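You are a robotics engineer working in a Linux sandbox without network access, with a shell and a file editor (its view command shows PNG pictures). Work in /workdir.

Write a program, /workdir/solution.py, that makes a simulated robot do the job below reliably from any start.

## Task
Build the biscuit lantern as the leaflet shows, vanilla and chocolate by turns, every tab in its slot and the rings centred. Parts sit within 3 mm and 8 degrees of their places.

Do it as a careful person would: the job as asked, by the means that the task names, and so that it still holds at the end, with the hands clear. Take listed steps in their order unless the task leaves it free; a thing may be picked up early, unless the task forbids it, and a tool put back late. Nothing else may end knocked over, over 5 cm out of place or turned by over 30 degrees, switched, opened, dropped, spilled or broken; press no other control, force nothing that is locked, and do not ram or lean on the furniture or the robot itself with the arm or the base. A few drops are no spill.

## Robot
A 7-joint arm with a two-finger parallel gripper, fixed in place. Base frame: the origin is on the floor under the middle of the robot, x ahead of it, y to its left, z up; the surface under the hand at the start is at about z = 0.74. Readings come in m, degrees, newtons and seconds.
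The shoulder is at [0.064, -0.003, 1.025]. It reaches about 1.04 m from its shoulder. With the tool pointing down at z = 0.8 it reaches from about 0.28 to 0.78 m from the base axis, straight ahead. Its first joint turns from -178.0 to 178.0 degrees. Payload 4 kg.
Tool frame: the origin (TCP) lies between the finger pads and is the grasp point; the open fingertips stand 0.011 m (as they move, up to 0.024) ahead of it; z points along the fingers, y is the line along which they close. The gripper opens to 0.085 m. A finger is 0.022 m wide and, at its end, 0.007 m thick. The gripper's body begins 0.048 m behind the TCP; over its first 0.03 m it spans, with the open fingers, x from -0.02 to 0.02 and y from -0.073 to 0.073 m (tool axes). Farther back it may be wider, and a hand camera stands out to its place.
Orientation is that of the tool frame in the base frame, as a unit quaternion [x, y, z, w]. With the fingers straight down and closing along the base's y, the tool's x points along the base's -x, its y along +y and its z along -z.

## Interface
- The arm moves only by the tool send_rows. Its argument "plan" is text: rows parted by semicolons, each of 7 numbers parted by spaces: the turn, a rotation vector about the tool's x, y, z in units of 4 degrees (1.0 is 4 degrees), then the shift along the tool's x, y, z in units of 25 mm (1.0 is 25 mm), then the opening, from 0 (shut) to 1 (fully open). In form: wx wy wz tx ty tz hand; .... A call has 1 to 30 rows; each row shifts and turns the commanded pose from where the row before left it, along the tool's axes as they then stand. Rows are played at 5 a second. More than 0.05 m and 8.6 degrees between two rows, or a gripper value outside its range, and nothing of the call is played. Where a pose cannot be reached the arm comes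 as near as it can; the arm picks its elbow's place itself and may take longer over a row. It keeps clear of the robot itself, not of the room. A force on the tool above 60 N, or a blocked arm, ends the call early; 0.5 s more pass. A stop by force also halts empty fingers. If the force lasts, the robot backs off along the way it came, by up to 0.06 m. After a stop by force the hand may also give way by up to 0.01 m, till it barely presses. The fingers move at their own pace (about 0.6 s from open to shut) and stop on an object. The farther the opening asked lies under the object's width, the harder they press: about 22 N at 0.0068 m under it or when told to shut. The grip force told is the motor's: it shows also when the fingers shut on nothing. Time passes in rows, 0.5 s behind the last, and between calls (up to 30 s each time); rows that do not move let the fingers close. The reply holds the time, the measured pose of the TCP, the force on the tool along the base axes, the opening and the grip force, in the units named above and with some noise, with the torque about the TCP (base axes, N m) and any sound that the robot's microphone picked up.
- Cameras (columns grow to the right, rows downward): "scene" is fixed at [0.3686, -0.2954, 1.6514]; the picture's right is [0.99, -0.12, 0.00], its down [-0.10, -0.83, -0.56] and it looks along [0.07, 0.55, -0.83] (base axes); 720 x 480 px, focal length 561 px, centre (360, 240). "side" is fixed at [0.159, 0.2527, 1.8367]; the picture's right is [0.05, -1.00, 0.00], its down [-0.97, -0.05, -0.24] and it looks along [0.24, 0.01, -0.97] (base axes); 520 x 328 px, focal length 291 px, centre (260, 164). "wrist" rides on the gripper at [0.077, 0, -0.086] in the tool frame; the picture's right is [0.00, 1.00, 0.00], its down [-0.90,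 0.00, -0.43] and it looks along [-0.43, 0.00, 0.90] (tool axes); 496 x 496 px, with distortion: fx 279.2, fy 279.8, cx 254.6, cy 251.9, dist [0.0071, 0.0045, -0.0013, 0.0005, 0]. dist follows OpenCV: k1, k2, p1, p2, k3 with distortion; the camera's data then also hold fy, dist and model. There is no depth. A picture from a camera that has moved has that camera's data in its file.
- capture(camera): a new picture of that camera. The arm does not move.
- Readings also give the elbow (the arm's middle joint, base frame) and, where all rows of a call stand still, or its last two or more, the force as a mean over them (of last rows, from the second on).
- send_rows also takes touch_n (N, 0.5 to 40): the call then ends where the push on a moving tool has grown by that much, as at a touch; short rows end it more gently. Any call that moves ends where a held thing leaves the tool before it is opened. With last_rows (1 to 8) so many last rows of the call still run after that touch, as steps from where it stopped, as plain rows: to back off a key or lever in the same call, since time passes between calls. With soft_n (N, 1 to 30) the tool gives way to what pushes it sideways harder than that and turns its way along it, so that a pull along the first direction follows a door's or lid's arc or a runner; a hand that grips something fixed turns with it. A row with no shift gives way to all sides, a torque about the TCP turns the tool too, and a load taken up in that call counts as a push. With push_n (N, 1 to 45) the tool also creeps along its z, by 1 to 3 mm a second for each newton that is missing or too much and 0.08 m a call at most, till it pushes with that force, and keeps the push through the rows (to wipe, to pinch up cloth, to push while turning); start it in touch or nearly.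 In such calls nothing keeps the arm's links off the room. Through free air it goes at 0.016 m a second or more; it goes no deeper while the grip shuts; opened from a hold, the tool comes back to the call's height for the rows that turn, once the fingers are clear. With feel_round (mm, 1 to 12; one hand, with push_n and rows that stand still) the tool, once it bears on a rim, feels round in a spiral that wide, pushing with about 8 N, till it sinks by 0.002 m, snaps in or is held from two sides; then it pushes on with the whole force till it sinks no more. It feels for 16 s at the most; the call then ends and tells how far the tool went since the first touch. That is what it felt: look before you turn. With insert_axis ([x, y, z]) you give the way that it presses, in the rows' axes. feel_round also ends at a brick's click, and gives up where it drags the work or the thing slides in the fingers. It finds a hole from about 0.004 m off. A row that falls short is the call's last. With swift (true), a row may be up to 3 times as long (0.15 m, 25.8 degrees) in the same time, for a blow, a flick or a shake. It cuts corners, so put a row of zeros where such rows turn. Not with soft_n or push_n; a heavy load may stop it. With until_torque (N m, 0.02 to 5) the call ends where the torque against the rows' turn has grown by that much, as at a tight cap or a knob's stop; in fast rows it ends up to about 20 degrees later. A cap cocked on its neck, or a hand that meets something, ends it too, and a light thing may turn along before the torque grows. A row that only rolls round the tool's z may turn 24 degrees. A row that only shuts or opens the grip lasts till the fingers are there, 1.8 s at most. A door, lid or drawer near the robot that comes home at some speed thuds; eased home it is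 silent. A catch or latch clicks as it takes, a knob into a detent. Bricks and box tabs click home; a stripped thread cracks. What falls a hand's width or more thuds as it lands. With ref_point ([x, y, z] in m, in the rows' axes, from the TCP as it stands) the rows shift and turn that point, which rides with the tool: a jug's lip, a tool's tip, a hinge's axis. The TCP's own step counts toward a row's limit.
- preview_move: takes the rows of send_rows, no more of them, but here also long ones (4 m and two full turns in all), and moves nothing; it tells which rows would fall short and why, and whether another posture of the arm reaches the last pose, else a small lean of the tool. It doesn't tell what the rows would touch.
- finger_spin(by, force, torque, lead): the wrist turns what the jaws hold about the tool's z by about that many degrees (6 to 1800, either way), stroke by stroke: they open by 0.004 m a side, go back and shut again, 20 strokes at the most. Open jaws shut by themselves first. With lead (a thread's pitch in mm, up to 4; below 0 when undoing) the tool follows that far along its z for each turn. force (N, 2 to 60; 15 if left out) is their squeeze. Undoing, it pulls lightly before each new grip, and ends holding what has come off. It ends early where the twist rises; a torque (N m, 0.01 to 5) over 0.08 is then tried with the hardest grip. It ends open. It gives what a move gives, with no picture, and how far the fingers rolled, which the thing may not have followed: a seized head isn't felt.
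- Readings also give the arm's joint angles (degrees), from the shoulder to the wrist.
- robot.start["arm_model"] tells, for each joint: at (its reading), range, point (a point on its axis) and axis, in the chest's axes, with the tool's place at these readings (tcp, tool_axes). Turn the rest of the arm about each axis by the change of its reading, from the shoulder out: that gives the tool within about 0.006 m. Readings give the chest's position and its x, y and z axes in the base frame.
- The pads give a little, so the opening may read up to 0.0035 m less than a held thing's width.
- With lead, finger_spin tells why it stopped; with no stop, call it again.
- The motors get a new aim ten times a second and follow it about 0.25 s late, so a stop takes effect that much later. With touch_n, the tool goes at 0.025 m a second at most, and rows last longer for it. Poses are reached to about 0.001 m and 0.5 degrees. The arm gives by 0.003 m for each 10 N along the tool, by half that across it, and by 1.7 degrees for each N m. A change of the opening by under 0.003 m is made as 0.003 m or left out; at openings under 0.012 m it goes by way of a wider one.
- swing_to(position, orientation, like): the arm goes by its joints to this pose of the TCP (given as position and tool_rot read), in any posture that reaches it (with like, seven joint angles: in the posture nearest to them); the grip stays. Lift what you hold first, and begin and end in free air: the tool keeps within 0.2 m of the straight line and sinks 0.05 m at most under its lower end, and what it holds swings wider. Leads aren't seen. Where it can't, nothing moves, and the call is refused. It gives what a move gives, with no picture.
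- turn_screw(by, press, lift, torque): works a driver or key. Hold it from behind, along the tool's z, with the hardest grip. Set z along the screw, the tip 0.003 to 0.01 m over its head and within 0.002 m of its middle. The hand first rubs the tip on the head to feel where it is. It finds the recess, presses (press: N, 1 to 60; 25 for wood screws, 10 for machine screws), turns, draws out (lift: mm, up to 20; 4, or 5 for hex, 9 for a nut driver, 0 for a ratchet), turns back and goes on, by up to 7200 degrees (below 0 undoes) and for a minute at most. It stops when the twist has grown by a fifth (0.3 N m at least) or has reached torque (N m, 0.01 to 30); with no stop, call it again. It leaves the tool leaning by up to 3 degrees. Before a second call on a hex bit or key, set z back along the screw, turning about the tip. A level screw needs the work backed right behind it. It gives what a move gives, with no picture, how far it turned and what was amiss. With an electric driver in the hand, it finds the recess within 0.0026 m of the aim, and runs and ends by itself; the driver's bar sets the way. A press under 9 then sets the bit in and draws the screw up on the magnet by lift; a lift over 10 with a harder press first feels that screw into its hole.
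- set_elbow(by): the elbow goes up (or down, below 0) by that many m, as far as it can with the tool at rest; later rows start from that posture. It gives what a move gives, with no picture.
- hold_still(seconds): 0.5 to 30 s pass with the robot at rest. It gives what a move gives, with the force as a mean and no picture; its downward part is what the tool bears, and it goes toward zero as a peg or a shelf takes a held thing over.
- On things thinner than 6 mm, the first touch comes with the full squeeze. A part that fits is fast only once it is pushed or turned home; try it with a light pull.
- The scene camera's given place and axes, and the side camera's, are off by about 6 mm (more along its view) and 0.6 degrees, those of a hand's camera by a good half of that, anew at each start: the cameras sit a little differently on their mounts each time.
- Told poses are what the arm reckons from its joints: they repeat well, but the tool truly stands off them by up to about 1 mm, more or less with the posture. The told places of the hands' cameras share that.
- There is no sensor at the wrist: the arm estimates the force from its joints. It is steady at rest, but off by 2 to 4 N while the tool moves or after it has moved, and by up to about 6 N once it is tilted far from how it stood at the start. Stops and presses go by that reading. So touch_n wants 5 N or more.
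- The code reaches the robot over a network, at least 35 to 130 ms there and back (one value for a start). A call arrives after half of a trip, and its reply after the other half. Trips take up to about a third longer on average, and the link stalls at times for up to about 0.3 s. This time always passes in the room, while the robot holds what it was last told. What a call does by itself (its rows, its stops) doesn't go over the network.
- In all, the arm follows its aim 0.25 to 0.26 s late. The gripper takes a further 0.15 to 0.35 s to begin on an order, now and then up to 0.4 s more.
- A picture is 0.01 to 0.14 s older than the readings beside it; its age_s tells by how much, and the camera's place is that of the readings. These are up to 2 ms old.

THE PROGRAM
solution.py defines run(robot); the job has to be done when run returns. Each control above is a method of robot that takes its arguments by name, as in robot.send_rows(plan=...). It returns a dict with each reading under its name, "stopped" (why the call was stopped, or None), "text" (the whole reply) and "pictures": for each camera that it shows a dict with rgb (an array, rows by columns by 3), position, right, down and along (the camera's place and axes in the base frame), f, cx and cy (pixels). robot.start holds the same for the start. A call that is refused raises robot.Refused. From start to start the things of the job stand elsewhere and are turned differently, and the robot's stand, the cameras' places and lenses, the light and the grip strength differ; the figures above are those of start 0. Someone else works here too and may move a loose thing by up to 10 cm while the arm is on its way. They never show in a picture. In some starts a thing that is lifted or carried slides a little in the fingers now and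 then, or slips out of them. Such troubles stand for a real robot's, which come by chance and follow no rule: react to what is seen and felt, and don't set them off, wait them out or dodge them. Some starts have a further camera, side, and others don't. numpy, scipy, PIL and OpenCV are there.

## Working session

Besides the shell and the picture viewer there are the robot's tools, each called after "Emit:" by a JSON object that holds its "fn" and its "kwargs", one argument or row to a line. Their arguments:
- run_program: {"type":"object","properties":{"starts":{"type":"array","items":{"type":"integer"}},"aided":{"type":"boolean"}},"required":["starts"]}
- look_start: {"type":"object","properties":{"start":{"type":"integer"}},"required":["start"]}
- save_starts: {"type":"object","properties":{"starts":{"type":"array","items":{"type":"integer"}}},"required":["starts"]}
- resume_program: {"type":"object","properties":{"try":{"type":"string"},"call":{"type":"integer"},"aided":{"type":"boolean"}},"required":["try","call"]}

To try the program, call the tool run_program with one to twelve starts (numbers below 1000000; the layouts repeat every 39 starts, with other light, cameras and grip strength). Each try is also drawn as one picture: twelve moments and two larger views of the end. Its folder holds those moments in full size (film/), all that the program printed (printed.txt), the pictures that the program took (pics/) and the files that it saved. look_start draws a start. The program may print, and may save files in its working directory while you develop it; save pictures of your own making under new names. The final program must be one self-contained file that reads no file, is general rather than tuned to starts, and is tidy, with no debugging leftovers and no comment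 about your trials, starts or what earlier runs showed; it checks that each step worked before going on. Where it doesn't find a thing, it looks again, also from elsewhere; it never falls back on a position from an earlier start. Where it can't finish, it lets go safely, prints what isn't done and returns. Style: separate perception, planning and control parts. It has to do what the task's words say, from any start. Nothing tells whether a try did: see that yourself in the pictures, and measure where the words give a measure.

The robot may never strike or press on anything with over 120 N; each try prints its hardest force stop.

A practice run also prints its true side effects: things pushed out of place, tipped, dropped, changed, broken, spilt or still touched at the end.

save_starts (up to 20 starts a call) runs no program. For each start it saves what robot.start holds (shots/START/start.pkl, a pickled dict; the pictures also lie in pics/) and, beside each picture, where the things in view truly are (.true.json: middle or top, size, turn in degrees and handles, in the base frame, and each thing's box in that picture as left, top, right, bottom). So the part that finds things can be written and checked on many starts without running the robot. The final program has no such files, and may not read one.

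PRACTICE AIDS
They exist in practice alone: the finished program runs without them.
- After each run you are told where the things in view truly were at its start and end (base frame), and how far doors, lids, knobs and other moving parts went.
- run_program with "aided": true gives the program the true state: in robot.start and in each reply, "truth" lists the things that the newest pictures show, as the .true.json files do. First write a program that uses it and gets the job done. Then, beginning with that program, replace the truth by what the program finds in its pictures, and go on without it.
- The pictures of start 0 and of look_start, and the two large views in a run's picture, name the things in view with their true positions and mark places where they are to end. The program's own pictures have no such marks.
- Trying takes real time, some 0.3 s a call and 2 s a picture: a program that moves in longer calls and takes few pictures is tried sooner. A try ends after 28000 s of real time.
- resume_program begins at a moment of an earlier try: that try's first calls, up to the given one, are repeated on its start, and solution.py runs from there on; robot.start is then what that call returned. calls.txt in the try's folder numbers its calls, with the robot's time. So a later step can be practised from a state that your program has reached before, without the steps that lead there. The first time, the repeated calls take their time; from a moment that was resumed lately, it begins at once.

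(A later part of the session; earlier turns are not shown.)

```bash
cd /workdir && cat src/f*.py
```

```text
# ======================================================================================================================
# Planning
# ======================================================================================================================

NEVER = float("inf")
DEAR = 8.0
HOVER = 42 * MM


def backed(tool, length):
    return tool @ shift(z=-length)


def pointing_down(position, yaw, tilt=0.0):
    """The tool at this position with its fingers down and its camera looking towards `yaw`."""
    return frame(position) @ turn(z=yaw) @ turn(y=180 - tilt)


def cheapest(options, bound, rest):
    """The option with the least bound + rest, and that sum. The rest, which is never negative, is slow to reckon."""
    best, least = None, NEVER
    for cost, option in sorted(((bound(option), option) for option in options), key=lambda pair: pair[0]):
        if cost >= least:
            break
        cost += rest(option)
        if cost < least:
            best, least = option, cost
    return best, least


class Kinematics:
    """The arm's postures. The elbow stands above the line from shoulder to wrist, unless it must shun the robot's mast."""

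    EASY = np.array([[-150, 150], [-90, 90], [-15, 15], [36, 128], [-70, 70], [28, 100], [-125, 125]])
    LIMIT = np.array([[-172, 172], [-115, 115], [-65, 65], [14, 142], [-125, 125], [10, 113], [-163, 163]])
    MAST = np.array([-0.105, 0.175])

    def __init__(self, start):
        model = start["arm_model"]
        points = np.array(model["point"])
        shoulder = np.r_[points[0, :2], points[1, 2]]
        self.upper, self.fore, self.hand = np.linalg.norm(np.diff([shoulder, points[3], points[5], model["tcp"]], axis=0), axis=1)
        self.shoulder = shoulder + start["chest position"]

    def elbow(self, reach):
        """The pan and lift (radians) that put the elbow within the forearm's length of the wrist, clear of the mast."""
        along = (reach @ reach + self.upper ** 2 - self.fore ** 2) / (2 * self.upper)
        for pan in np.arctan2(reach[1], reach[0]) - np.radians(np.arange(0, 90, 2)):
            ahead = reach[0] * np.cos(pan) + reach[1] * np.sin(pan)
            lift = np.arctan2(ahead, reach[2]) - np.arccos(min(along / np.hypot(ahead, reach[2]), 1))
            joint = self.upper * np.sin(lift) * np.array([np.cos(pan), np.sin(pan)])
            room = np.linalg.norm(np.linspace(joint, reach[:2], 7) - self.MAST, axis=1).min()
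            if pan < np.radians(57) or (pan < np.radians(87) and room > 0.13):
                break
        return pan, lift

    def posture(self, tool):
        reach = tool[:3, 3] - self.hand * tool[:3, 2] - self.shoulder
        pan, lift = np.degrees(self.elbow(reach))
        upper = turn(z=pan) @ turn(y=lift)
        fore = unit(reach @ upper[:3, :3] - self.upper * UP)
        swivel, bend = -bearing(fore), angle_between(fore, UP)
        wrist = (upper @ turn(z=-swivel) @ turn(y=bend))[:3, :3].T @ tool[:3, :3]
        return np.array([pan, lift, swivel, bend, -bearing(wrist[:, 2]), angle_between(wrist[:, 2], UP), bearing(wrist[2])])

    def tool(self, angles):
        upper = frame(self.shoulder) @ turn(z=angles[0]) @ turn(y=angles[1]) @ shift(z=self.upper) @ turn(z=-angles[2])
        fore = upper @ turn(y=angles[3]) @ shift(z=self.fore) @ turn(z=-angles[4])
        return fore @ turn(y=angles[5]) @ shift(z=self.hand) @ turn(z=180 - angles[6])

    def strain(self, *tools):
        """How near the worst of these poses takes the joints to their limits: 0 when all are at ease."""
        angles = np.array([self.posture(tool) for tool in tools])
        excess = ((angles[..., None] - self.EASY) / (self.LIMIT - self.EASY)).max(-1).clip(0).max(0)
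        return NEVER if excess.max() > 1 else 3 * float(excess @ excess)

    def around(self, azimuth, radius, height):
        return np.r_[(self.shoulder + radius * heading(azimuth))[:2], height]

    def azimuth(self, point):
        return bearing(point - self.shoulder)


class Seat:
    """Where a part is to go: a pose on a host, which the camera finds unless it is a bare spot.

    A guide is a loose thing on the host into whose middle the part has to enter.
    """

    def __init__(self, kind, host, local, guide=None, bare=False):
        self.kind = kind
        self.host = host
        self.local = local
        self.guide = guide
        self.bare = bare
        self.landmarks = [thing for thing in (host, guide) if thing]
        self.part = None

    @property
    def pose(self):
        return self.host.pose @ self.local

    @property
    def mouth(self):
        return frame(self.guide.pose[:3, 3], self.pose[:3, :3]) if self.guide else self.pose


class Move:
    """A way to take a part to a seat: the grip, and which of the part's like turns it is taken and set down in.

    A ring that lies only a little off its seat hops there, with whatever rests on it.
    """

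    def __init__(self, part, seat, grip, taken, set_down, cost):
        self.part = part
        self.seat = seat
        self.grip = grip
        self.taken = taken
        self.set_down = set_down
        self.cost = cost
        self.hop = part.kind in RINGS and not seat.bare and distance(part.pose, seat.pose) < 10 * MM and tilt_of(part.pose) < 8

    @property
    def pick(self):
        return self.part.pose @ self.taken @ self.grip.tool

    @property
    def goal(self):
        return self.seat.mouth @ self.set_down


class Planner:
    """Chooses grips, routes and viewpoints that the arm can reach and that keep the hand clear of the known things."""

    def __init__(self, scene, kinematics, eye):
        self.scene = scene
        self.kinematics = kinematics
        self.eye = eye

    def room(self, points, floor, *but):
        return min(self.scene.gaps(points, *but).min(), points[:, 2].min() - floor)

    def crowding(self, tool, opening, floor, part, least=0.8 * MM):
        """The cost of the hand's nearness to other things, at this pose and on the straight way there."""
        points = hand_points(opening)
        if carry(tool, points)[:, 2].min() - floor < least:
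            return NEVER
        room = self.room(carry(tool, points), floor - 5 * MM, part)
        if room > least:
            above = [self.room(carry(backed(tool, length), points[::3]), floor, part) for length in (HOVER / 2, HOVER)]
            room = min(room, *above)
        return NEVER if room < least else 4 * max(0.0, 1 - room / (6 * MM)) ** 2 + max(0.0, 1 - room / (15 * MM))

    def hidden(self, tool, points, *but):
        """The share of the points that the known things hide from the hand's camera."""
        eye, hidden = carry(tool, self.eye), np.zeros(len(points), bool)
        for thing in self.scene.known(self.scene.beyond, *but):
            if np.linalg.norm(thing.middle - points[0]) < thing.shape.radius + 0.1:
                back = inverse(thing.pose)
                hidden |= thing.shape.hides(carry(back, eye), carry(back, points))
        return hidden.mean()

    # Grips

    def reach(self, pick):
        """The cost to the arm of taking something at this pose of the tool."""
        lean = 180 - tilt_of(pick)
        return NEVER if lean > 62 else lean / 50 + self.kinematics.strain(pick, backed(pick, HOVER), raised(pick, HOVER))

    def floor(self, part, pose):
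        """The level that the hand has to stay above beside a part at this pose."""
        foot = carry(pose, part.shape.corners)[:, 2].min()
        return np.clip(foot - 0.5 * MM, self.scene.table - 0.5 * MM, self.scene.table + TRAY_HEIGHT)

    def take(self, part, grip, failed):
        """The best like turn in which to take the part with this grip, and its cost."""
        def tool(alike):
            return part.pose @ alike @ grip.tool

        def bound(alike):
            pose = tool(alike)
            again = sum(4 * abs(pose[:3, 1] @ other[:3, 1]) ** 8 * (pose[:3, 2] @ other[:3, 2]) ** 8 for other in failed)
            return self.reach(pose) + again

        return cheapest(part.kind.alike, bound,
                        lambda alike: self.crowding(tool(alike), grip.approach_opening, self.floor(part, part.pose), part))

    def possible(self, move):
        """Whether the part can still be taken as planned, now that its pose is better known."""
        floor = self.floor(move.part, move.part.pose)
        crowding = self.crowding(move.pick, move.grip.approach_opening, floor, move.part, -MM)
        return crowding + self.reach(move.pick) < NEVER

    def set_down(self, part, seat, held, opening, least=0.8 * MM):
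        """The best like turn in which to seat the part, with the tool at `held` in the part's axes, and its cost."""
        rise = HOVER if seat.bare else self.entry(part, seat.pose)

        def bound(alike):
            pose = seat.pose @ alike @ held
            lean = 180 - tilt_of(pose)
            if lean > 65:
                return NEVER
            awkward = lean / 25 + (0 if seat.bare else (lean / 42) ** 4)
            return awkward + self.kinematics.strain(pose, backed(pose, HOVER), raised(pose, rise))

        def rest(alike):
            pose = seat.pose @ alike @ held
            cost = self.crowding(pose, opening, self.floor(part, seat.pose), part, least)
            lift = part.kind.depth + 3 * MM
            points = carry(raised(seat.pose, lift), part.shape.corners)
            return cost if cost == NEVER or seat.bare else cost + 3 * self.hidden(raised(pose, lift), points, part)

        return cheapest(part.kind.alike, bound, rest)

    def takes(self, part, failed=()):
        """How to take the part as it lies, by grip. `failed` lists poses of the tool that did not work."""
        return functools.cache(lambda grip: self.take(part, grip, failed))

    def moves(self, part, seats, take):
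        """The best ways to take the part straight to each of these seats, the cheapest first."""
        moves = []
        for seat in seats:
            downs = [-(seat.pose @ alike)[2, :3] for alike in part.kind.alike]
            leans = {grip: np.degrees(np.arccos(np.max(downs @ grip.tool[:3, 2]).clip(-1, 1))) for grip in part.kind.grips}
            best = None
            for grip in sorted((grip for grip in leans if leans[grip] <= 65), key=lambda grip: grip.cost + leans[grip] / 25):
                limit = NEVER if best is None else best.cost
                if grip.cost + leans[grip] / 25 >= limit:
                    break
                taken, cost = take(grip)
                if grip.cost + leans[grip] / 25 + cost < limit:
                    set_down, more = self.set_down(part, seat, grip.tool, grip.release_opening)
                    if grip.cost + cost + more < limit:
                        best = Move(part, seat, grip, taken, set_down, grip.cost + cost + more)
            if best and best.hop:
                best.set_down = inverse(seat.pose) @ frame(seat.pose[:3, 3], levelled(part.pose @ best.taken)[:3, :3])
            moves += [best] if best else []
        return sorted(moves, key=lambda move: move.cost)

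    def spare_seats(self, part, attitudes):
        """For each bare spot, the most open and handy first: clear seats on it with the part turned in any of these ways."""
        def unhandiness(spot):
            middle = (self.scene.base.pose @ spot)[:3, 3]
            around = np.vstack([at_height(circle(radius, 16), z) for radius, z in ((0.03, 0.01), (0.07, 0.02), (0.12, 0.08))])
            tool = pointing_down(middle + 0.02 * UP, self.kinematics.azimuth(middle))
            return self.kinematics.strain(tool) - self.scene.gaps(middle + around, part).mean() / (3 * MM)

        def seat_on(spot, attitude):
            foot = carry(attitude, part.shape.corners - part.shape.middle)[:, 2].min()
            return Seat(part.kind, self.scene.base, spot @ shift(z=-foot) @ attitude @ shift(*-part.shape.middle), bare=True)

        for spot in sorted(SPARE_SPOTS, key=unhandiness):
            seats = [seat_on(spot, turn(z=yaw) @ attitude) for attitude in attitudes for yaw in range(0, 360, 45)]
            yield [seat for seat in seats if self.scene.gaps(carry(seat.pose, part.shape.skin[::3]), part).min() > 10 * MM]

    def stands(self, part, seat):
        """Groups of seats in which the part can wait upright for another grip. The candle rights itself from a lean."""
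        scene = self.scene
        if part.kind is CANDLE:
            return itertools.chain(*(self.spare_seats(part, [turn(x=lean)]) for lean in (22, 35)))
        sockets = [scene.holder] if part.kind is FINIAL else scene.sockets if part in scene.racked else []
        yaws = range(0, 180, 30) if part.kind is FINIAL else [0]
        stands = [Seat(part.kind, seat.host, seat.local @ turn(z=yaw), seat.guide) for yaw in yaws[1:]]
        return [stands + [Seat(part.kind, socket, turn(z=yaw)) for socket in sockets for yaw in yaws
                          if all(other.pose is None or distance(other.pose, socket.pose) > 20 * MM for other in scene.parts)]]

    def beds(self, part):
        """Groups of seats in which the part can lie flat in the open. The candle would roll away."""
        return [] if part.kind is CANDLE else self.spare_seats(part, part.kind.rests[1:2] or part.kind.rests)

    def aside(self, part):
        """A move of the part to a bed, or None."""
        take = self.takes(part)
        return next((move for beds in self.beds(part) for move in self.moves(part, beds, take)), None)

    def plan(self, part, seat, failed=(), changes=2):
        """The first move of a cheap way to the seat, with the whole way's cost, or None.

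        Where the straight way is dear, the grip is changed in a stand, and if need be on a bed before that.
        """
        lying, take = part.pose, self.takes(part, failed)
        best = next(iter(self.moves(part, [seat], take)), None)
        for stage in range(changes):
            enough = DEAR * (1 + 1.5 * stage)
            if best and best.cost < enough:
                break
            for first in (move for seats in (self.beds(part) if stage else self.stands(part, seat))
                          for move in self.moves(part, seats, take)):
                if best is None or first.cost + 1 < best.cost:
                    part.pose = first.goal if stage else levelled(first.goal)
                    rest = self.plan(part, seat, changes=stage)
                    part.pose = lying
                    first.cost += rest.cost + 1 if rest else NEVER
                    if first.cost < (best.cost if best else NEVER):
                        best = first
                if best and best.seat is not seat and best.cost < enough + DEAR * (0.5 + stage):
                    break
        return best

    def push(self, part):
        """Two poses of the shut hand between which it pushes a lying part to where it can be taken, or None."""
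        scene, lying, middle = self.scene, part.pose, part.middle
        points, floor = carry(lying, part.shape.skin), self.floor(part, lying)
        least = min(scene.gaps(points, part).min(), 0) - 1.5 * MM
        for length, yaw in itertools.product((0.03, 0.055, 0.08, 0.11), range(0, 360, 15)):
            way = heading(yaw)
            swept = np.vstack([points[::3] + way * gone for gone in np.arange(0.01, length + MM, 0.01)])
            if scene.gaps(swept, part).min() < least or carry(inverse(scene.base.pose), swept)[:, 0].max() > TABLE_EDGE:
                continue
            part.pose = shift(*way * length) @ lying
            freed = any(self.take(part, grip, ())[1] < DEAR / 2 for grip in part.kind.grips)
            part.pose = lying
            rear = min(points[np.abs(np.cross(points - middle, way)[:, 2]) < HALF_PAD], key=lambda point: point @ way)
            tips = middle + way * ((rear - middle) @ way - 17 * MM)
            for tilt, spin in itertools.product((0, 20, -20), (90, -90, 0, 180)) if freed else ():
                tips[2] = max(rear[2] - 4 * MM, floor + 1.5 * MM) + HALF_PAD * np.sin(np.radians(abs(tilt)))
                start = backed(pointing_down(tips, yaw + spin, tilt), tip_ahead(0))
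                poses = [shift(*way * gone) @ start for gone in np.linspace(0, length + 10 * MM, 5)]
                if all(self.reach(pose) + self.crowding(pose, 0.0, floor, part) < NEVER for pose in poses):
                    return poses[0], poses[-1]
        return None

    def entry(self, part, goal):
        """How far above its goal a part is clear of everything, so that it can come straight down from there."""
        points = carry(goal, part.shape.skin[::3])
        rises = np.arange(part.kind.depth + 25 * MM, 0.14, 5 * MM)
        return next((rise for rise in rises if self.scene.gaps(points + rise * UP, part).min() > 14 * MM), rises[-1])

    # Routes

    def perch(self, tool, height):
        """A pose that far above the given one, drawn in and leaning where the arm would not reach otherwise."""
        outward = heading(self.kinematics.azimuth(tool[:3, 3]))
        poses = [nudged(tool, np.r_[height * UP - pull * outward, lean * np.cross(outward, UP)])
                 for pull, lean in ((0, 0), (0.01, 6), (0.02, 12), (0.04, 18), (0.08, 24))]
        return next((pose for pose in poses if self.kinematics.strain(pose) < 5), None)

    def free(self, start, end, points, but):
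        """Whether a swing between two postures keeps the points (tool axes) clear, and high over what is not known."""
        ends = [self.kinematics.tool(angles) for angles in (start, end)]
        count = int(max(distance(*ends) / (12 * MM), np.abs(end - start).max() / 4)) + 2
        rooms = [self.scene.gaps(carry(tool, points), *but).min() for tool in ends]
        lows = [carry(tool, points)[:, 2].min() for tool in ends]
        for share in np.linspace(0, 1, count)[1:-1]:
            tool = self.kinematics.tool(start + share * (end - start))
            moved = carry(tool, points)
            gone = np.array([distance(tool, other) for other in ends])
            if moved[:, 2].min() < min(self.scene.table + 0.09, *(lows + 0.3 * gone - 3 * MM)):
                return False
            if self.scene.gaps(moved, *but).min() < min(16 * MM, *(np.minimum(rooms, 0.7 * np.array(rooms)) + 0.08 * gone - MM)):
                return False
        return True

    def route(self, angles, goal, opening, load=None, in_hand=None):
        """The poses through which to swing to the goal, as low as is clear; None if there is no way."""
        if self.kinematics.strain(goal) == NEVER:
            return None
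        points = hand_points(round(opening, 3))[::5]
        if load:
            points = np.vstack([points, carry(in_hand, load.shape.skin[::4])])
        heights = (0, 0.03, 0.06, 0.09, 0.13, 0.18, 0.24)
        ups = [(h, self.perch(self.kinematics.tool(angles), h)) for h in heights[1:]]
        downs = [(h, self.perch(goal, h)) for h in heights[1:]]
        ups = [(0, None, angles)] + [(h + 0.05, pose, self.kinematics.posture(pose)) for h, pose in ups if pose is not None]
        end = self.kinematics.posture(goal)
        downs = [(0, None, end)] + [(h + 0.05, pose, self.kinematics.posture(pose)) for h, pose in downs if pose is not None]
        free = functools.cache(lambda a, b: a == b or self.free(np.array(a), np.array(b), points, [load]))
        for up, down in sorted(itertools.product(ups, downs), key=lambda pair: pair[0][0] + pair[1][0]):
            first, second, third, last = map(tuple, (angles, up[2], down[2], end))
            if free(first, second) and free(third, last) and free(second, third):
                return [pose for pose in (up[1], down[1], goal) if pose is not None]
        return None

    # Viewpoints

    def open_air(self, tool, opening):
        room = self.room(carry(tool, hand_points(round(opening, 3))[::4]), self.scene.table + 0.04)
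        return NEVER if room < 15 * MM else 2 * max(0.0, 1 - room / (30 * MM))

    def fan(self, azimuth, spread_):
        """High poses from which the camera sees the table on both sides of this azimuth, going there and back."""
        azimuths = np.unique(np.clip(azimuth + np.arange(-spread_, spread_ + 1, 27), -120, 92))
        stops = [(a, a + 90) for a in azimuths - 4] + [(a, a - 90) for a in azimuths[::-1] + 4]
        return [pointing_down(self.kinematics.around(a, 0.52, self.scene.table + 0.32), yaw) for a, yaw in stops]

    def viewpoints(self, target, depth, tilts, angles, opening, *but):
        """One pose for each tilt from which the camera sees the target, each from another side."""
        chosen = []
        for tilt in tilts:
            def bound(tool):
                sight = unit(carry(tool, self.eye) - target)
                alike = sum(5 * np.exp(-(angle_between(sight, carry(other, self.eye) - target) / 22) ** 2)
                            + 2 * np.exp(-(angle_between(tool[:3, 0], other[:3, 0]) / 60) ** 2) for other in chosen)
                return self.kinematics.strain(tool) + alike + np.abs(self.kinematics.posture(tool) - angles).max() / 150

            options = [(pointing_down(target, yaw, tilt + lean) @ shift(-30 * MM, 0, -depth - more), 25 * more + abs(lean) / 8)
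                       for yaw in range(0, 360, 20) for more in (0, 0.05, 0.1) for lean in (0, 20, -20, 35, -35)]
            best, _ = cheapest(options, lambda option: bound(option[0]) + option[1],
                               lambda option: self.open_air(option[0], opening) + 4 * self.hidden(option[0], target[None], *but))
            if best is not None:
                chosen.append(best[0])
                angles = self.kinematics.posture(best[0])
        return chosen

    def lookout(self, pick, opening):
        """A pose behind and beside a grip from which to look at the part before coming near."""
        options = [(pick @ shift(ahead, aside, -back), 40 * abs(back - 0.09) + 20 * abs(abs(aside) - 0.045) + 20 * abs(ahead))
                   for back in (0.06, 0.09, 0.12) for aside in (-0.045, 0.045, -0.02, 0.02, 0) for ahead in (0, 0.03, -0.03)]
        best, _ = cheapest(options, lambda option: option[1] + self.kinematics.strain(option[0]) / 2,
                           lambda option: self.open_air(option[0], opening))
        return backed(pick, HOVER) if best is None else best[0]
```

```bash
cd /workdir && cat src/g*.py hook.py
```

```text
# ======================================================================================================================
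# Control
# ======================================================================================================================

class Mishap(Exception):
    """A step did not work; another attempt may."""


class Arm:
    """The robot's controls in terms of poses. `aim` is the commanded pose, from which rows count."""

    ROW_SHIFT = 25 * MM
    ROW_TURN = 4.0
    TOUCH = 6.0
    GENTLE = 7.0

    def __init__(self, robot, kinematics):
        self.robot = robot
        self.kinematics = kinematics
        self.camera = Camera()
        self._read(robot.start)
        self.aim = self.pose
        self.asked = min(self.opening, FULL_OPENING)

    def _read(self, reply):
        self.pose = frame(reply["position"], Rotation.from_quat(reply["tool_rot"]).as_matrix())
        self.angles = np.array(reply["joint angles"], float)
        self.opening = reply["grip_width"]
        self.squeeze = reply["grasp_force"]
        self.stopped = reply["stopped"]

    def _rows(self, goal, step, turn_step=5.0):
        change = difference(goal, self.aim)
        count = int(max(np.linalg.norm(change[:3]) / step, np.linalg.norm(change[3:]) / turn_step)) + 1
        rows = []
        for _ in range(count):
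            back = self.aim[:3, :3].T / count
            rows.append(np.r_[back @ change[3:] / self.ROW_TURN, back @ change[:3] / self.ROW_SHIFT])
            self.aim = nudged(self.aim, change / count)
        return rows

    def _send(self, rows, **options):
        """Plays rows, and tells whether they ran to their end."""
        for first in range(0, len(rows), 30):
            plan = "; ".join(" ".join(f"{value:.5f}" for value in (*row, self.asked / FULL_OPENING))
                             for row in rows[first:first + 30])
            self._read(self.robot.send_rows(plan=plan, **options))
            if self.stopped:
                break
        self._check_aim()
        return not self.stopped

    def _check_aim(self):
        off = difference(self.pose, self.aim)
        if self.stopped or np.linalg.norm(off[:3]) > 2.5 * MM or np.linalg.norm(off[3:]) > 1.5:
            self.aim = self.pose

    def swing(self, goal, halvings=3):
        """Goes to the goal by the joints, in shorter pieces where the robot refuses the whole. Tells whether it arrived."""
        posture = self.kinematics.posture(goal)
        try:
            self._read(self.robot.swing_to(position=goal[:3, 3].tolist(), like=posture.tolist(),
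                                           orientation=Rotation.from_matrix(goal[:3, :3]).as_quat().tolist()))
        except self.robot.Refused:
            if not halvings:
                return self.line(goal) and distance(self.pose, goal) < 5 * MM
            halfway = self.kinematics.tool((self.angles + posture) / 2)
            return self.swing(halfway, halvings - 1) and self.swing(goal, halvings - 1)
        self.aim = goal
        self._check_aim()
        return not self.stopped

    def line(self, goal, step=15 * MM):
        """Goes straight to the goal. Tells whether it arrived."""
        return self._send(self._rows(goal, step) + [np.zeros(6)])

    def feel(self, goal, slow, touch=TOUCH):
        """Goes straight to the goal, slowly over the last stretch, and stops at a touch. Tells whether it arrived."""
        way = difference(goal, self.aim)
        length = np.linalg.norm(way[:3])
        rows = self._rows(nudged(self.aim, way * (1 - slow / length)), 4.5 * MM) if length > slow + 2 * MM else []
        return self._send(rows + self._rows(goal, 1.6 * MM), touch_n=touch)

    def settle(self, goal, gauge, tolerance, aside):
        """Brings the tool to the goal so that the pose `gauge`, which it has there, is met within the tolerances.

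        The motors ignore very small steps, so each correction is made on the way back from a short swerve `aside`.
        """
        held = inverse(goal) @ gauge
        self.line(goal)
        for _ in range(6):
            error = gauge[:3, 3] - (self.pose @ held)[:3, 3]
            if self.stopped or np.linalg.norm(error @ gauge[:3, :2] / tolerance) < 1:
                break
            self.aim = frame(self.aim[:3, 3] + 0.4 * (self.pose[:3, 3] - self.aim[:3, 3]), self.aim[:3, :3])
            target = frame(self.pose[:3, 3] + error, self.aim[:3, :3])
            self._send(self._rows(shift(*aside) @ target, 0.02) + self._rows(target, 0.02) + [np.zeros(6)])
        return not self.stopped

    def grip(self, opening):
        self.asked = opening
        self._send([np.zeros(6)])

    def pinch(self, width, wide, squeeze):
        """Takes a brittle thing of about this width lightly, by closing a hair more each time until the pads press that hard.

        The jaws make no small steps, so each try starts from the opening `wide`.
        """
        widest = 1.02 * width
        steps = np.r_[widest + np.array([1.5, 0.9]) * MM, np.arange(widest + 0.4 * MM, 0.95 * width - 1.7 * MM, -0.2 * MM)]
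        for opening in steps[steps < wide - 2.5 * MM]:
            self.grip(wide)
            self.grip(opening)
            if self.squeeze >= squeeze:
                break
        for opening in self.asked + np.arange(1, 5) * 0.25 * MM:
            if self.squeeze <= self.GENTLE or opening > wide - 2.5 * MM:
                break
            self.grip(wide)
            self.grip(opening)

    def look(self):
        return View(self.robot.capture(camera="wrist")["pictures"]["wrist"], self.camera, self.pose, self.opening)

    def overviews(self):
        """New pictures from the fixed cameras."""
        names = [name for name in self.robot.start["pictures"] if name != "wrist"]
        return [View(self.robot.capture(camera=name)["pictures"][name]) for name in names]




# ---- development hooks (not part of the program)
import pickle as _pk, time as _tm, traceback as _tb, builtins as _bi, os as _os
np.set_printoptions(precision=2, suppress=True, linewidth=200)
_G = {'n': 0, 'clock': 0, 'log': None, 'cap': 0, 'B': None, 'rec': []}
def _log(*a):
    if _G['log'] is None: _G['log'] = open(_G.get('logname', 'log.txt'), 'w')
    _bi.print('%3d %4.0f' % (_G['n'], _G['clock']), *[str(x).replace('np.float64', '').replace('np.float32', '') for x in a], file=_G['log'], flush=True)
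def print(*a):
    _log('>>', *a); _bi.print(_G['n'], *a)
def _sh(p): return None if p is None else '%s y%.1f t%.1f' % ((p[:3, 3]*1e3).round(1), bearing(p[:3, 0]), tilt_of(p))
def _d(a, b): return ' '.join('%.1f' % x for x in difference(a, b)*([1e3]*3+[1]*3)).join('[]')
def _l(a, b): return _d(inverse(b)@a, np.eye(4))
def _tr(th, pose):
    T = _G.get('truth')
    if not T or pose is None: return ''
    T = T['things'] if isinstance(T, dict) else T
    key = th.kind.name.split()[-1].replace('finial', 'crescent|finial').replace('candle', 'candle|light'); m = carry(pose, th.shape.middle)
    import re
    c = [t for t in T if re.search(key, t['name']) and 'centre' in t]
    if not c: return 'T?'
    t = min(c, key=lambda t: np.linalg.norm(t['centre']-m)); e = (m-t['centre'])*1e3
    return 'T%s y%.0f t%s' % ((e@levelled(pose)[:3, :3] if tilt_of(pose) < 30 and len(th.kind.alike) == 2 else e).round(1), wrap(bearing(pose[:3, 0])-t.get('yaw', 0), 360/len(th.kind.alike)), t.get('tilt'))
def _f(f): return '%.2f/%.2f' % (f.support, f.key)
class _Rec:
    def __init__(s, r): s.r = r; s.start = r.start; s.Refused = r.Refused
    def __getattr__(s, name):
        def f(**kw):
            try: o = getattr(s.r, name)(**kw)
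            except s.r.Refused as e:
                _log('REFUSED', name, e); raise
            _G['n'] += 1; _G['clock'] = o.get('clock', _G['clock'])
            if o.get('truth') and name == 'capture': _G['truth'] = o['truth']
            if o.get('stopped'): _log('   stop', name, o['stopped'][:75], o['contact_force'], o['grip_width'], o['grasp_force'])
            if 'ound' in o.get('text', '').replace('round', '').replace('found', '') or 'hear' in o.get('text', ''): _log('   TEXT', [l for l in o['text'].split('\n') if 'ound' in l or 'hear' in l])
            hp = o.get('hardest press of base, trunk or arm so far')
            if hp != _G.get('hp'): _G['hp'] = hp; print('PRESS', hp, name)
            return o
        return f
def _wrap(cls, name, after):
    f = getattr(cls, name)
    def g(self, *a, **k):
        t = _tm.process_time(); pre = a[0].pose if a and isinstance(a[0], (Thing, Seat)) else None
        r = f(self, *a, **k); after(self, r, pre, _tm.process_time()-t, *a, **k); return r
    setattr(cls, name, g)
_look = Arm.look
def _look2(self):
    pic = self.robot.capture(camera='wrist')['pictures']['wrist']; B = _G['B']
    v = View(pic, self.camera, self.pose, self.opening); v.n = _G['n']
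    _pk.dump(dict(pic={k: x for k, x in pic.items() if k != 'rgb'}, jpg=cv2.imencode('.png', pic['rgb'])[1] if _os.path.exists('/workdir/KEEP') else None, tool=self.pose, opening=self.opening, corr=self.camera.correction,
                  truth=_G.get('truth'), casts=self.camera.casts, things=[t.pose for t in B.scene.things], table=B.scene.table, in_hand=B.in_hand,
                  lantern=[B.scene.things.index(t) for t in B.scene.lantern], load=B.move and B.scene.things.index(B.move.part)), open('v%04d.pkl' % v.n, 'wb'))
    return v
Arm.look = _look2
_fit = Scene.fit
def _fit2(self, *a, **k):
    r = _fit(self, *a, **k); _G.setdefault('fits', []).append(r[1]); _G['fits'] = _G['fits'][-4:]; return r
Scene.fit = _fit2
def _fs(n): return ' '.join(_f(f) for f in _G.pop('fits')[-n:])
_conf = Evidence.confidence
def _conf2(self, p, f):
    c = _conf(self, p, f); _G.setdefault('conf', []).append((round(c, 2), round(float(f.support), 2))); return c
Evidence.confidence = _conf2
def _pc():
    c = _G.pop('conf', []); return c[:1]+sorted(c[1:])[::-1][:2]
_fg = Scene.fit_group
def _fg2(self, *a, **k):
    r = _fg(self, *a, **k); _G['gfit'] = r[1]; return r
Scene.fit_group = _fg2
_wrap(Scene, 'track', lambda s, r, pre, t, th, v: _log(' track', r, _fs(4), _pc(), _l(th.pose, pre), _tr(th, th.pose)))
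_wrap(Scene, 'search', lambda s, r, pre, t, th, v, *a: _log(' find', th.kind.name, len(v), [(round(c, 2), _sh(p)) for c, p in r[:2]], _G.pop('conf', 0) and '', r and _tr(th, r[0][1]), '%.1fs' % t))
_wrap(Scene, 'find_base', lambda s, r, pre, t, *a: _log(' base', r, _sh(s.base.pose), _pc()))
_wrap(Scene, 'calibrate', lambda s, r, pre, t, c, *a: _log(' calib', r, _d(c.correction, np.eye(4)), _sh(s.base.pose)))
_wrap(Scene, 'find_rack', lambda s, r, pre, t, *a: _log(' rack', r, _sh(s.rack.pose)))
_wrap(Scene, 'follow', lambda s, r, pre, t, seat, *a: _log(' follow', r, _f(_G['gfit']), _l(seat.pose, pre), _tr(seat.host, seat.host.pose)))
_wrap(Scene, 'seated', lambda s, r, pre, t, p, seat, *a: _log(' seated', p.kind.name, r, _fs(2), p.pose is not None and _l(p.pose, seat.pose), _tr(p, p.pose)))
_wrap(Scene, 'fit_held', lambda s, r, pre, t, p, ih, w, v: _log(' held', _f(r[1]), _d(r[0], ih), 'dent %.1f' % ((r[1].values[6]+DENT)*1e3), '%.1fs' % t, _tr(p, v.tool@r[0])))
_wrap(Builder, 'choose', lambda s, r, pre, t, seat, f: _log('CHOOSE', seat.kind.name, _sh(r.part.pose), 'w%.0f' % (r.grip.width*1e3), 'cost %.1f' % r.cost, 'lean %.0f/%.0f' % (180-tilt_of(r.pick), 180-tilt_of(r.goal@r.grip.tool)),
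      s.kinematics.posture(r.pick)[3:].astype(int), s.kinematics.posture(r.goal@r.grip.tool)[3:].astype(int), 'HOP' if r.hop else '' if r.seat is seat else 'BARE '+_sh(r.goal) if r.seat.bare else 'DETOUR', '%.1fs' % t))
_wrap(Planner, 'push', lambda s, r, pre, t, *a: _log('PUSH', r and [_sh(p) for p in r], '%.1fs' % t))
_wrap(Scene, 'recall', lambda s, r, pre, t, *a: r and _log(' recall', round(r[0][0], 2), _sh(r[0][1])))
_wrap(Planner, 'route', lambda s, r, pre, t, *a: (r is None or len(r) > 1 or t > 1) and _log(' route', r and [round(p[2, 3], 3) for p in r], '%.1fs' % t))
_wrap(Arm, 'settle', lambda s, r, pre, t, goal, gauge, *a: _log(' settle', _l(s.pose@inverse(goal)@gauge, gauge)))
_wrap(Arm, 'feel', lambda s, r, pre, t, goal, *a: _log(' feel', r, 'left %.1f' % (1e3*((s.pose@_G['B'].in_hand)[2, 3]-_G['B'].move.goal[2, 3])) if _G['B'].move else _d(s.pose, goal)))
_wrap(Arm, 'grip', lambda s, r, pre, t, o: _G.setdefault('g', []).append('%.1f>%.1f/%.1f' % (o*1e3, s.opening*1e3, s.squeeze)) or o == 0 and _log(' shut', _G.pop('g')[-1]))
_pinch = Arm.pinch
def _pinch2(self, *a):
    _G['g'] = []; r = _pinch(self, *a); _log(' pinch', len(_G['g'])//2, *[g for g in _G['g'][1::2] if float(g.split('/')[1]) > 0.25 or g == _G['g'][-1]]); return r
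Arm.pinch = _pinch2
_cl = Builder.check_load
def _cl2(self):
    if self.move and abs(self.arm.squeeze-_G.get('sq', 0)) > 1.5: _G['sq'] = self.arm.squeeze; _log('   load %.1f/%.1f' % (self.arm.opening*1e3, self.arm.squeeze))
    _cl(self)
Builder.check_load = _cl2
_wrap(Arm, 'swing', lambda s, r, pre, t, goal, *a: (not r or np.abs(s.angles-s.kinematics.posture(goal)).max() > 4) and _log(' swing', r, s.angles, s.kinematics.posture(goal)))
_fill = Builder.fill
def _fill2(self, seat, **k):
    S = self.scene
    _pk.dump(dict(things=[t.pose for t in S.things], table=S.table, lantern=[S.things.index(t) for t in S.lantern], corr=self.arm.camera.correction, casts=self.arm.camera.casts, n=_G['n'],
                  seats=[(x.local, x.part and S.things.index(x.part)) for x in self.seats], angles=self.arm.angles), open('state%04d.pkl' % _G['n'], 'wb'))
    _log('==== STEP', self.seats.index(seat), seat.kind.name); _fill(self, seat, **k)
Builder.fill = _fill2
_init = Builder.__init__
def _init2(self, robot):
    _init(self, robot); _G['B'] = self
Builder.__init__ = _init2
_build = Builder.build
def _build2(self):
    try: _build(self)
    except (Failure, Mishap): raise
    except Exception: print(_tb.format_exc()); raise
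Builder.build = _build2
# drop injection: DROP = {start-independent rule}
_swing = Arm.swing
def _swing3(self, goal, *a):
    B = _G['B']
    if DROP and B.move and B.move.seat in B.seats and distance(goal, self.pose) > 0.1:
        k = B.seats.index(B.move.seat); rng = _G.setdefault('drng', np.random.default_rng(int(abs(self.robot.start['position'][0])*1e4)))
        if k not in _G.setdefault('asked', []):
            _G['asked'].append(k)
            if rng.random() < DROP.get(B.move.part.kind.name.split()[-1], 0):
                sh = rng.uniform(0.05, 0.95); post = self.kinematics.posture(goal)
                _swing(self, self.kinematics.tool(self.angles+sh*(post-self.angles)))
                print('INJECT drop', B.move.part.kind.name, '%.2f' % sh, _sh(self.pose@B.in_hand)); o = self.asked
                self.grip(B.move.grip.release_opening); self.grip(o); return True
    return _swing(self, goal, *a)
Arm.swing = _swing3
def _restore(B, f):
    st = _pk.load(open(f, 'rb')); S = B.scene; B.seats = leaflet_steps(S)
    for t, p in zip(S.things, st['things']): t.pose = p
    S.table = st['table']; S.lantern = [S.things[i] for i in st['lantern']]; B.arm.camera.correction = st['corr']; B.arm.camera.casts = st['casts']; _G['n'] = st['n']
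    for x, (l, p) in zip(B.seats, st['seats']): x.local = l; x.part = p and S.things[p]
_run = run
def run(robot):
    global RESUME
    t0 = _tm.time()
    if RESUME == 'auto':
        import glob
        a = np.array(robot.start['joint angles'])
        RESUME = min(sorted(glob.glob('/workdir/runs/*/state*.pkl'))[::-1][:1500], key=lambda f: np.abs(_pk.load(open(f, 'rb'))['angles']-a).max().round(2))[14:]; _bi.print(RESUME)
    if RESUME:
        n = int(RESUME.split('start')[1].split('/')[0]); st0 = _pk.load(open('/workdir/shots/%d/start.pkl' % (n % 39), 'rb'))
        class R2: pass
        r = _Rec(robot); r.start = dict(robot.start); r.start['arm_model'] = st0['arm_model']; r.start.setdefault('chest position', st0['chest position'])
        if 'position' not in r.start: r.start.update(robot.hold_still(seconds=0.5))
        r.start['pictures'] = dict(st0['pictures'], wrist=robot.capture(camera='wrist')['pictures']['wrist'])
        global leaflet_steps
        _steps = leaflet_steps
        def sv(self):
            global leaflet_steps
            _restore(self, '/workdir/runs/'+RESUME); seats = self.seats; leaflet_steps = lambda s: seats
        Builder.survey = sv
        _f2 = Builder.fill; _c2 = Builder.complete
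        Builder.complete = lambda self, seats: all(x.part for x in seats) and len(seats) < 12 or _c2(self, seats)
        Builder.fill = lambda self, seat, **k: seat.part or _f2(self, seat, **k)
    else: r = _Rec(robot)
    try: _run(r)
    except Exception: _log(_tb.format_exc()); raise
    import resource; _log('END real %.0f cpu %.0f rss %.0f' % (_tm.time()-t0, _tm.process_time(), resource.getrusage(0).ru_maxrss/1e3))
```

```bash
cd /workdir && cat src/h*.py
```

```text
# ======================================================================================================================
# The job
# ======================================================================================================================

ATTEMPTS = 12
SEARCHES = 5
SNUG, LOOSE = 1.9 * MM, 2.6 * MM
PECKS = [(0, 0), (1.2, 0), (-1.2, 0), (0, 0), (0, 1), (0, -1), (2.4, 0), (-2.4, 0), (0, 0), (1, 1), (-1, -1), (1, -1), (-1, 1),
         (3.6, 0), (-3.6, 0)]


class Failure(Exception):
    """The job cannot be finished."""


def leaflet_steps(scene):
    """The seats of the lantern, in the leaflet's order. The base's x axis points to the front."""
    base, (roof,) = scene.base, scene.loose(ROOF)
    slots = [turn(z=60 * k) @ shift(SLOT_RADIUS * MM) @ turn(z=90) for k in range(6)]
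    seats = [Seat(CANDLE, base, shift(z=-BASE_THICKNESS * MM))]
    seats += [Seat(WINDOWS[FLAVOURS[k % 2]], base, slots[k]) for k in (0, 2, 4, 1, 3, 5)]
    seats += [Seat(ROOF, base, shift(z=(WINDOW_HEIGHT + ROOF_THICKNESS) * MM))]
    seats += [Seat(kind, roof, shift(z=(k + 1) * RING_THICKNESS * MM)) for k, kind in enumerate(RINGS)]
    seats += [Seat(LEAVES[FLAVOURS[1 - k % 2]], roof, slots[k]) for k in range(6)]
    top = shift(z=len(RINGS) * RING_THICKNESS * MM) @ turn(z=90)
    return seats + [Seat(FINIAL, roof, top, guide=scene.loose(RINGS[-1])[0])]


class Builder:
    """Does the job step by step, and checks each step by sight and touch."""

    def __init__(self, robot):
        self.kinematics = Kinematics(robot.start)
        self.arm = Arm(robot, self.kinematics)
        self.scene = Scene()
        eye = carry(inverse(self.arm.pose), robot.start["pictures"]["wrist"]["position"])
        self.planner = Planner(self.scene, self.kinematics, eye)
        self.seats = []
        self.move = None
        self.in_hand = None
        self.gripped = None
        self.origin = None

    # Getting about

    def travel(self, goal):
        def route():
            return self.planner.route(self.arm.angles, goal, self.arm.opening, self.move and self.move.part, self.in_hand)

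        stops = route()
        if stops is None and self.arm.pose[2, 3] < self.scene.table + 0.25:
            self.arm.feel(raised(self.arm.aim, HOVER), 0.0)
            stops = route()
        if stops is None:
            raise Mishap("there is no clear way for the hand")
        for stop in stops:
            arrived = self.arm.swing(stop)
            self.check_load()
            if not arrived:
                raise Mishap("the arm was stopped on its way")

    def look_from(self, poses):
        views = []
        for pose in poses:
            self.travel(pose)
            views.append(self.arm.look())
        return views

    def look_at(self, target, depth, tilts, *but):
        return self.look_from(self.planner.viewpoints(target, depth, tilts, self.arm.angles, self.arm.opening, *but))

    # Finding things

    def sweep(self, azimuth, spread_):
        fan = self.planner.fan(azimuth, spread_)
        self.travel(fan[0])
        return [self.arm.look() for pose in fan if self.arm.swing(pose)]

    def survey(self):
        """Finds the base, the rack, the leaflet and the loose parts, and calibrates the hand's camera on the base."""
        scene, arm, centre = self.scene, self.arm, self.kinematics.shoulder
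        rough = Scene()
        seen = any(rough.find_base([view], centre, 0.8) for view in arm.overviews())
        azimuth = self.kinematics.azimuth((rough.base.pose if seen else arm.pose)[:3, 3])
        arm.swing(raised(arm.aim, max(0.0, scene.table + 0.35 - arm.aim[2, 3])))
        arm.grip(FULL_OPENING)
        for width in (54, 108) if seen else (108,):
            views = self.sweep(azimuth, width)
            if scene.find_base(views, centre, 0.8) and scene.calibrate(arm.camera, views, False) and scene.find_rack(views):
                break
        else:
            raise Failure("the base and the rack were not found")
        scene.find_leaflet(views)
        close = self.look_at(scene.base.pose[:3, 3], 0.11, (25, -25, 25, -25, 0), *scene.lantern)
        if not scene.calibrate(arm.camera, views + close, True):
            scene.find_base(close, scene.base.middle, 0.15)
            if not scene.calibrate(arm.camera, close, True):
                raise Failure("the base could not be measured")
        scene.find_rack(views)
        scene.base.pose = scene.plate.pose = nearest_alike(BASE, scene.base.pose, scene.rack.pose @ turn(z=-90))
        for part in scene.loose():
            if part not in scene.racked:
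                part.adopt(scene.search(part, views, scene.base.middle, 0.52))

    def hunt(self, part):
        """Looks for a lost part near its leads, then all over the table, and closely at whatever may be it."""
        scene, found = self.scene, []

        def sure():
            return any(confidence > SURE for confidence, _ in found)

        part.searches += 1
        if part.searches > SEARCHES:
            raise Failure(f"the {part.kind.name} is out of sight or out of reach")
        self.arm.grip(FULL_OPENING)
        for spot in [*part.leads[:2], None]:
            if spot is None:
                views = self.sweep(self.kinematics.azimuth(scene.base.middle), 81)
                guesses = scene.search(part, views, scene.base.middle, 0.65, True)
            else:
                views = self.look_at(np.r_[spot[:2], np.clip(spot[2] - 0.05, scene.table + 0.02, scene.table + 0.1)], 0.17, (0, 0, 15))
                guesses = scene.search(part, views, spot, 0.2, True)
                found += scene.recall(part, views)
            found += guesses
            for confidence, pose in guesses[:3]:
                if confidence > FAINT and not sure():
                    middle = carry(pose, part.shape.middle)
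                    found += scene.search(part, self.look_at(middle, 0.09, (0, 20, -20)), middle, 0.05, True)
            if sure():
                break
        part.adopt(found)
        if part.pose is None:
            raise Mishap(f"the {part.kind.name} was not found")

    def find_lantern(self):
        """Looks for the lantern when it is not where it was."""
        around = self.scene.base.pose[:3, 3]
        views = self.look_at(around, 0.24, (0, 15), *self.scene.lantern)
        if not self.scene.find_base(views, around, 0.2):
            raise Mishap("the base is out of sight")

    # Taking

    def choose(self, seat, failed):
        """The best move of any fitting part towards the seat: straight there, or to a place where the grip is changed."""
        parts = self.scene.loose(seat.kind)
        for part in parts:
            if part.pose is None:
                self.hunt(part)
        for changes in (0, 2):
            moves = [move for part in parts if (move := self.planner.plan(part, seat, failed, changes))]
            if any(move.cost < DEAR for move in moves):
                break
        if not moves:
            for part in parts:
                self.push_free(part)
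            raise Mishap(f"there was no room to take the {seat.kind.name}")
        return min(moves, key=lambda move: move.cost)

    def push_free(self, part):
        """Pushes a part that cannot be taken as it lies into the open, if there is a way. Either way it gets a new look."""
        poses = None if part.kind is CANDLE else self.planner.push(part)
        if poses:
            start, end = poses
            self.arm.grip(0.0)
            self.travel(backed(start, HOVER))
            if self.arm.feel(start, 6 * MM):
                self.arm.feel(end, 0.0)
                part.pose = self.arm.pose @ inverse(start) @ part.pose
                self.arm.line(nudged(self.arm.aim, 0.1 * difference(start, end)))
            self.arm.line(backed(self.arm.aim, HOVER))
        part.lose(part.middle)

    def confirm(self, move, views):
        """Adds a picture to the views and measures the part in them; gives up this attempt if it is not where it was."""
        part, before = move.part, move.part.pose
        views.append(self.arm.look())
        if not self.scene.track(part, views):
            part.lose(part.middle)
            raise Mishap(f"the {part.kind.name} was not where it was seen")
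        if not much_alike(part.kind, part.pose, before, 6 * MM) or not self.planner.possible(move):
            raise Mishap(f"the {part.kind.name} lies otherwise than it seemed")

    def take(self, move, failed):
        arm, part, views = self.arm, move.part, []
        arm.grip(move.grip.approach_opening)
        self.travel(self.planner.lookout(move.pick, arm.opening))
        self.confirm(move, views)
        self.travel(backed(move.pick, HOVER))
        self.confirm(move, views)
        hover = backed(move.pick, HOVER)
        arm.settle(hover, hover, (1.5 * MM, 0.6 * MM), 4 * MM * hover[:3, 1])
        arm.feel(move.pick, 6 * MM)
        short = (move.pick[:3, 3] - arm.pose[:3, 3]) @ move.pick[:3, 2]
        if short < 3 * MM:
            if arm.stopped:
                arm.line(backed(arm.aim, 1.5 * MM))
            if part.kind.brittle:
                arm.pinch(move.grip.width, move.grip.release_opening, part.kind.squeeze)
            else:
                arm.grip(0.0)
        failed.append(move.pick)
        if short >= 3 * MM or not self.holds(move.grip):
            arm.grip(move.grip.approach_opening)
            arm.line(hover)
            raise Mishap(f"the fingers did not get hold of the {part.kind.name}")
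        self.move = move
        self.in_hand = self.gripped = inverse(move.grip.tool)
        self.origin = Seat(part.kind, Thing(part.kind, part.pose @ move.taken), np.eye(4), bare=True)
        part.pose, part.searches = None, 0
        arm.line(raised(arm.aim, 3 * MM if move.hop else HOVER), 7 * MM)
        self.check_load()

    def holds(self, grip):
        return self.arm.squeeze > 0.5 and abs(self.arm.opening - grip.width) < 2.5 * MM + grip.width * 0.04

    def check_load(self):
        """Makes sure that a held part is still in the fingers, and looks for it if not."""
        if self.move is None:
            return
        if self.arm.stopped:
            self.arm.grip(self.arm.asked)
        if not self.holds(self.move.grip):
            part, last = self.move.part, carry(self.arm.pose @ self.in_hand, self.move.part.shape.middle)
            self.move = self.in_hand = None
            self.arm.line(raised(self.arm.aim, 30 * MM))
            part.lose(last)
            raise Mishap(f"the {part.kind.name} slipped out of the fingers")

    # Setting down

    def tool_for(self, rise, offset=(0, 0)):
        return raised(self.move.goal @ shift(*offset), rise) @ inverse(self.in_hand)

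    def height(self):
        """How far the held part is above its seat."""
        return (self.arm.pose @ self.in_hand)[2, 3] - self.move.goal[2, 3]

    def sight(self, with_seat):
        """Measures the held part, and its seat in the same picture so that the camera's errors cancel."""
        move, view = self.move, self.arm.look()
        in_hand, fit = self.scene.fit_held(move.part, self.gripped, move.grip.width, view)
        if fit.support > 0.4:
            self.in_hand = in_hand
            if distance(in_hand, self.gripped) > 2.5 * MM:
                self.gripped = in_hand
        held = [(move.part.shape, self.in_hand)]
        found = not with_seat or self.scene.follow(move.seat, [view], held)
        if not found and move.seat.host in self.scene.lantern:
            self.find_lantern()
            return False
        return True

    def approach(self):
        """Carries the part to just above its seat. The roof would hide its seat from there, so it halts to one side."""
        move = self.move
        aside = shift(-80 * MM if move.part.kind is ROOF else 0)
        for _ in range(3):
            rise = self.planner.entry(move.part, move.seat.pose)
            self.travel(self.tool_for(rise) @ aside)
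            before = self.tool_for(0)
            seen = self.sight(True)
            change = difference(self.tool_for(0), before)
            if seen and np.linalg.norm(change[:3]) < 5 * MM and np.linalg.norm(change[3:]) < 5:
                self.arm.line(self.tool_for(rise))
                self.arm.feel(self.tool_for(move.part.kind.depth + 3 * MM), 0.0)
                self.check_load()
                return
            move.set_down, cost = self.planner.set_down(move.part, move.seat, inverse(self.in_hand), move.grip.release_opening, -MM)
            if cost == NEVER:
                break
        raise Mishap(f"the {move.part.kind.name} cannot be seated as it is held")

    def insert(self):
        """Lowers the part gently into its seat; where it lands on a rim, lifts it and tries a little to one side.

        A lightly held part slides in the fingers before the arm feels it, so the camera tells how low it got.
        """
        arm, kind, goal = self.arm, self.move.part.kind, self.move.goal
        outward = goal[:3, 1] * np.sign(goal[:3, 1] @ (goal[:3, 3] - self.scene.base.middle) + MM)
        aside = 4 * MM * (outward if len(kind.alike) == 2 else np.array([1.0, 1.0, 0.0]))
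        along = unit(carry(inverse(goal) @ arm.pose, self.planner.eye)[:2])
        for peck in PECKS:
            if peck == (0, 0) and not self.sight(kind is not ROOF):
                return False
            above = self.tool_for(kind.depth + 3 * MM, kind.play * (peck[0] * along + peck[1] * along[::-1] * (-1, 1)))
            arm.settle(above, above @ self.in_hand, kind.play * 0.4, aside)
            self.check_load()
            arm.feel(raised(arm.aim, -0.5 * MM - self.height()), 0.04)
            if self.height() > 3.5 * MM:
                self.check_load()
            if kind.depth:
                self.sight(False)
            if self.height() < 3.5 * MM:
                return True
            arm.line(raised(arm.aim, max(kind.depth - self.height(), 0) + 3 * MM), 5 * MM)
            self.check_load()
        return False

    def centre(self):
        """Draws the held finial, and with it the ring that it stands in, onto the lantern's axis."""
        offset = (self.move.seat.pose - self.arm.pose @ self.in_hand)[:2, 3]
        if np.linalg.norm(offset) > 1.2 * MM:
            centred = shift(*offset) @ self.arm.aim
            self.arm.line(raised(centred, 3 * MM))
            self.arm.feel(centred, 5 * MM)

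    def let_go(self):
        move, arm = self.move, self.arm
        move.part.pose = arm.pose @ self.in_hand
        self.move = self.in_hand = None
        arm.grip(move.grip.release_opening)
        arm.line(backed(arm.aim, HOVER), 8 * MM)

    def lay_down(self):
        """Lowers the held part till it is on its bare spot or touches something, and lets go."""
        self.arm.feel(raised(self.arm.aim, -MM - self.height()), 20 * MM)
        self.let_go()

    def set_aside(self):
        """Carries the held part to a bare spot. It may shift as it comes to rest, so it has to be looked for anew."""
        part = self.move.part
        self.travel(self.tool_for(HOVER))
        self.sight(False)
        self.arm.line(self.tool_for(HOVER))
        self.check_load()
        self.lay_down()
        part.lose(part.middle)

    def put_back(self):
        """Returns a held part to where it was taken from, or else sets it down where it is."""
        move = self.move
        move.seat, move.set_down = self.origin, np.eye(4)
        with contextlib.suppress(Mishap):
            if not move.hop:
                self.travel(self.tool_for(HOVER))
        if self.move:
            self.lay_down()

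    def inspect(self, part, seat, tolerance):
        """Whether the part sits in its seat, by a picture from where the hand is or else by two more."""
        views = [self.arm.look()]
        self.scene.follow(seat, views)
        if self.scene.seated(part, seat, views, tolerance):
            return True
        self.arm.grip(FULL_OPENING)
        views = self.look_at(carry(seat.pose, part.shape.middle), 0.1, (0, 20), part)
        self.scene.follow(seat, views)
        there = self.scene.seated(part, seat, views, tolerance)
        if there is None and not self.scene.covered(part):
            part.lose(seat.pose[:3, 3])
            return False
        return there is not False

    # The steps

    @contextlib.contextmanager
    def attempt(self):
        """Ends what is being tried at a mishap, and frees the hand."""
        try:
            yield
        except Mishap as mishap:
            print(f"Trying again: {mishap}.")
            if self.move:
                self.put_back()

    def advance(self, seat, failed, tolerance):
        """Makes one move of a fitting part towards the seat, and notes it as filled once the part is seen to be in it."""
        move = self.choose(seat, failed)
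        self.take(move, failed)
        if move.seat.bare:
            self.set_aside()
        else:
            if not move.hop:
                self.approach()
            if not self.insert():
                raise Mishap(f"the {seat.kind.name} does not go into its seat")
            if move.seat.guide:
                self.centre()
            self.let_go()
        failed.clear()
        if move.seat is seat and self.inspect(move.part, seat, tolerance):
            seat.part = move.part
            self.scene.lantern.append(move.part)

    def fill(self, seat, before_retry=lambda: None):
        """Puts a fitting part into the seat, and tries again after any mishap. A part that lies gets a close look first."""
        for part in self.scene.loose(seat.kind):
            part.searches = 0
            if part.pose is not None and tilt_of(part.pose) > 45:
                part.lose(part.middle)
        failed = []
        for count in range(ATTEMPTS):
            with self.attempt():
                if count:
                    before_retry()
                self.advance(seat, failed, SNUG if count < 2 else LOOSE)
            if seat.part:
                return
        raise Failure(f"the {seat.kind.name} could not be put in its place")

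    def review(self, seats):
        """Looks at filled seats from two sides, and frees those whose part is not in place. Tells whether all are."""
        self.arm.grip(FULL_OPENING)
        middle = np.mean([carry(seat.pose, seat.kind.shape.middle) for seat in seats], 0)
        views = self.look_at(middle, 0.11, (0, 0), *self.scene.lantern)
        if not self.scene.follow(seats[0], views):
            self.find_lantern()
        for seat in seats:
            if not self.scene.seated(seat.part, seat, views, LOOSE) and not self.inspect(seat.part, seat, LOOSE):
                self.scene.lantern.remove(seat.part)
                seat.part = None
        return all(seat.part for seat in seats)

    def centre_roof(self, roof, windows):
        """Sets the roof's seat where its slots best meet the windows' upper tabs as they truly stand."""
        top, back = (0, 0, WINDOW_HEIGHT * MM), inverse(self.scene.base.pose)
        errors = [seat.local[:3, 1] * (seat.local[:3, 1] @ (carry(back @ seat.part.pose, top) - carry(seat.local, top)))
                  for seat in windows]
        roof.local = shift(*(2 * np.mean(errors, 0)[:2]), roof.local[2, 3])

    def complete(self, seats):
        """Fills the seats in their order, looks them over, and fills anew those that are found wanting."""
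        for reviews_left in (3, 2, 1, 0):
            for seat in seats:
                if seat.part is None:
                    self.fill(seat)
            with self.attempt():
                if not reviews_left or self.review(seats):
                    return

    def ready_walls(self):
        """Gets the candle and the windows standing true for the roof. A roof that lies askew on them is taken off first."""
        (roof,) = self.scene.loose(ROOF)
        if roof.pose is None and self.seats[0].part:
            self.hunt(roof)
        if roof.pose is not None and distance(roof.pose, self.seats[7].pose) < 0.11 and (move := self.planner.aside(roof)):
            self.take(move, [])
            self.set_aside()
            self.hunt(roof)
        self.complete(self.seats[:7])
        self.centre_roof(self.seats[7], self.seats[1:7])

    def build(self):
        self.survey()
        self.seats = leaflet_steps(self.scene)
        self.ready_walls()
        self.fill(self.seats[7], before_retry=self.ready_walls)
        self.complete(self.seats[8:13])
        self.complete(self.seats[8:])

    def withdraw(self):
        """Lets go of anything held and takes the hand clear of the work."""
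        if self.move:
            self.put_back()
        self.arm.feel(raised(self.arm.aim, 30 * MM), 0.0)


def run(robot):
    builder = Builder(robot)
    try:
        builder.build()
    except Exception as trouble:
        missing = [seat.kind.name for seat in builder.seats if seat.part is None]
        print(f"Not done: {trouble}. Not in place: {', '.join(missing) or 'all parts'}.")
    builder.withdraw()
```

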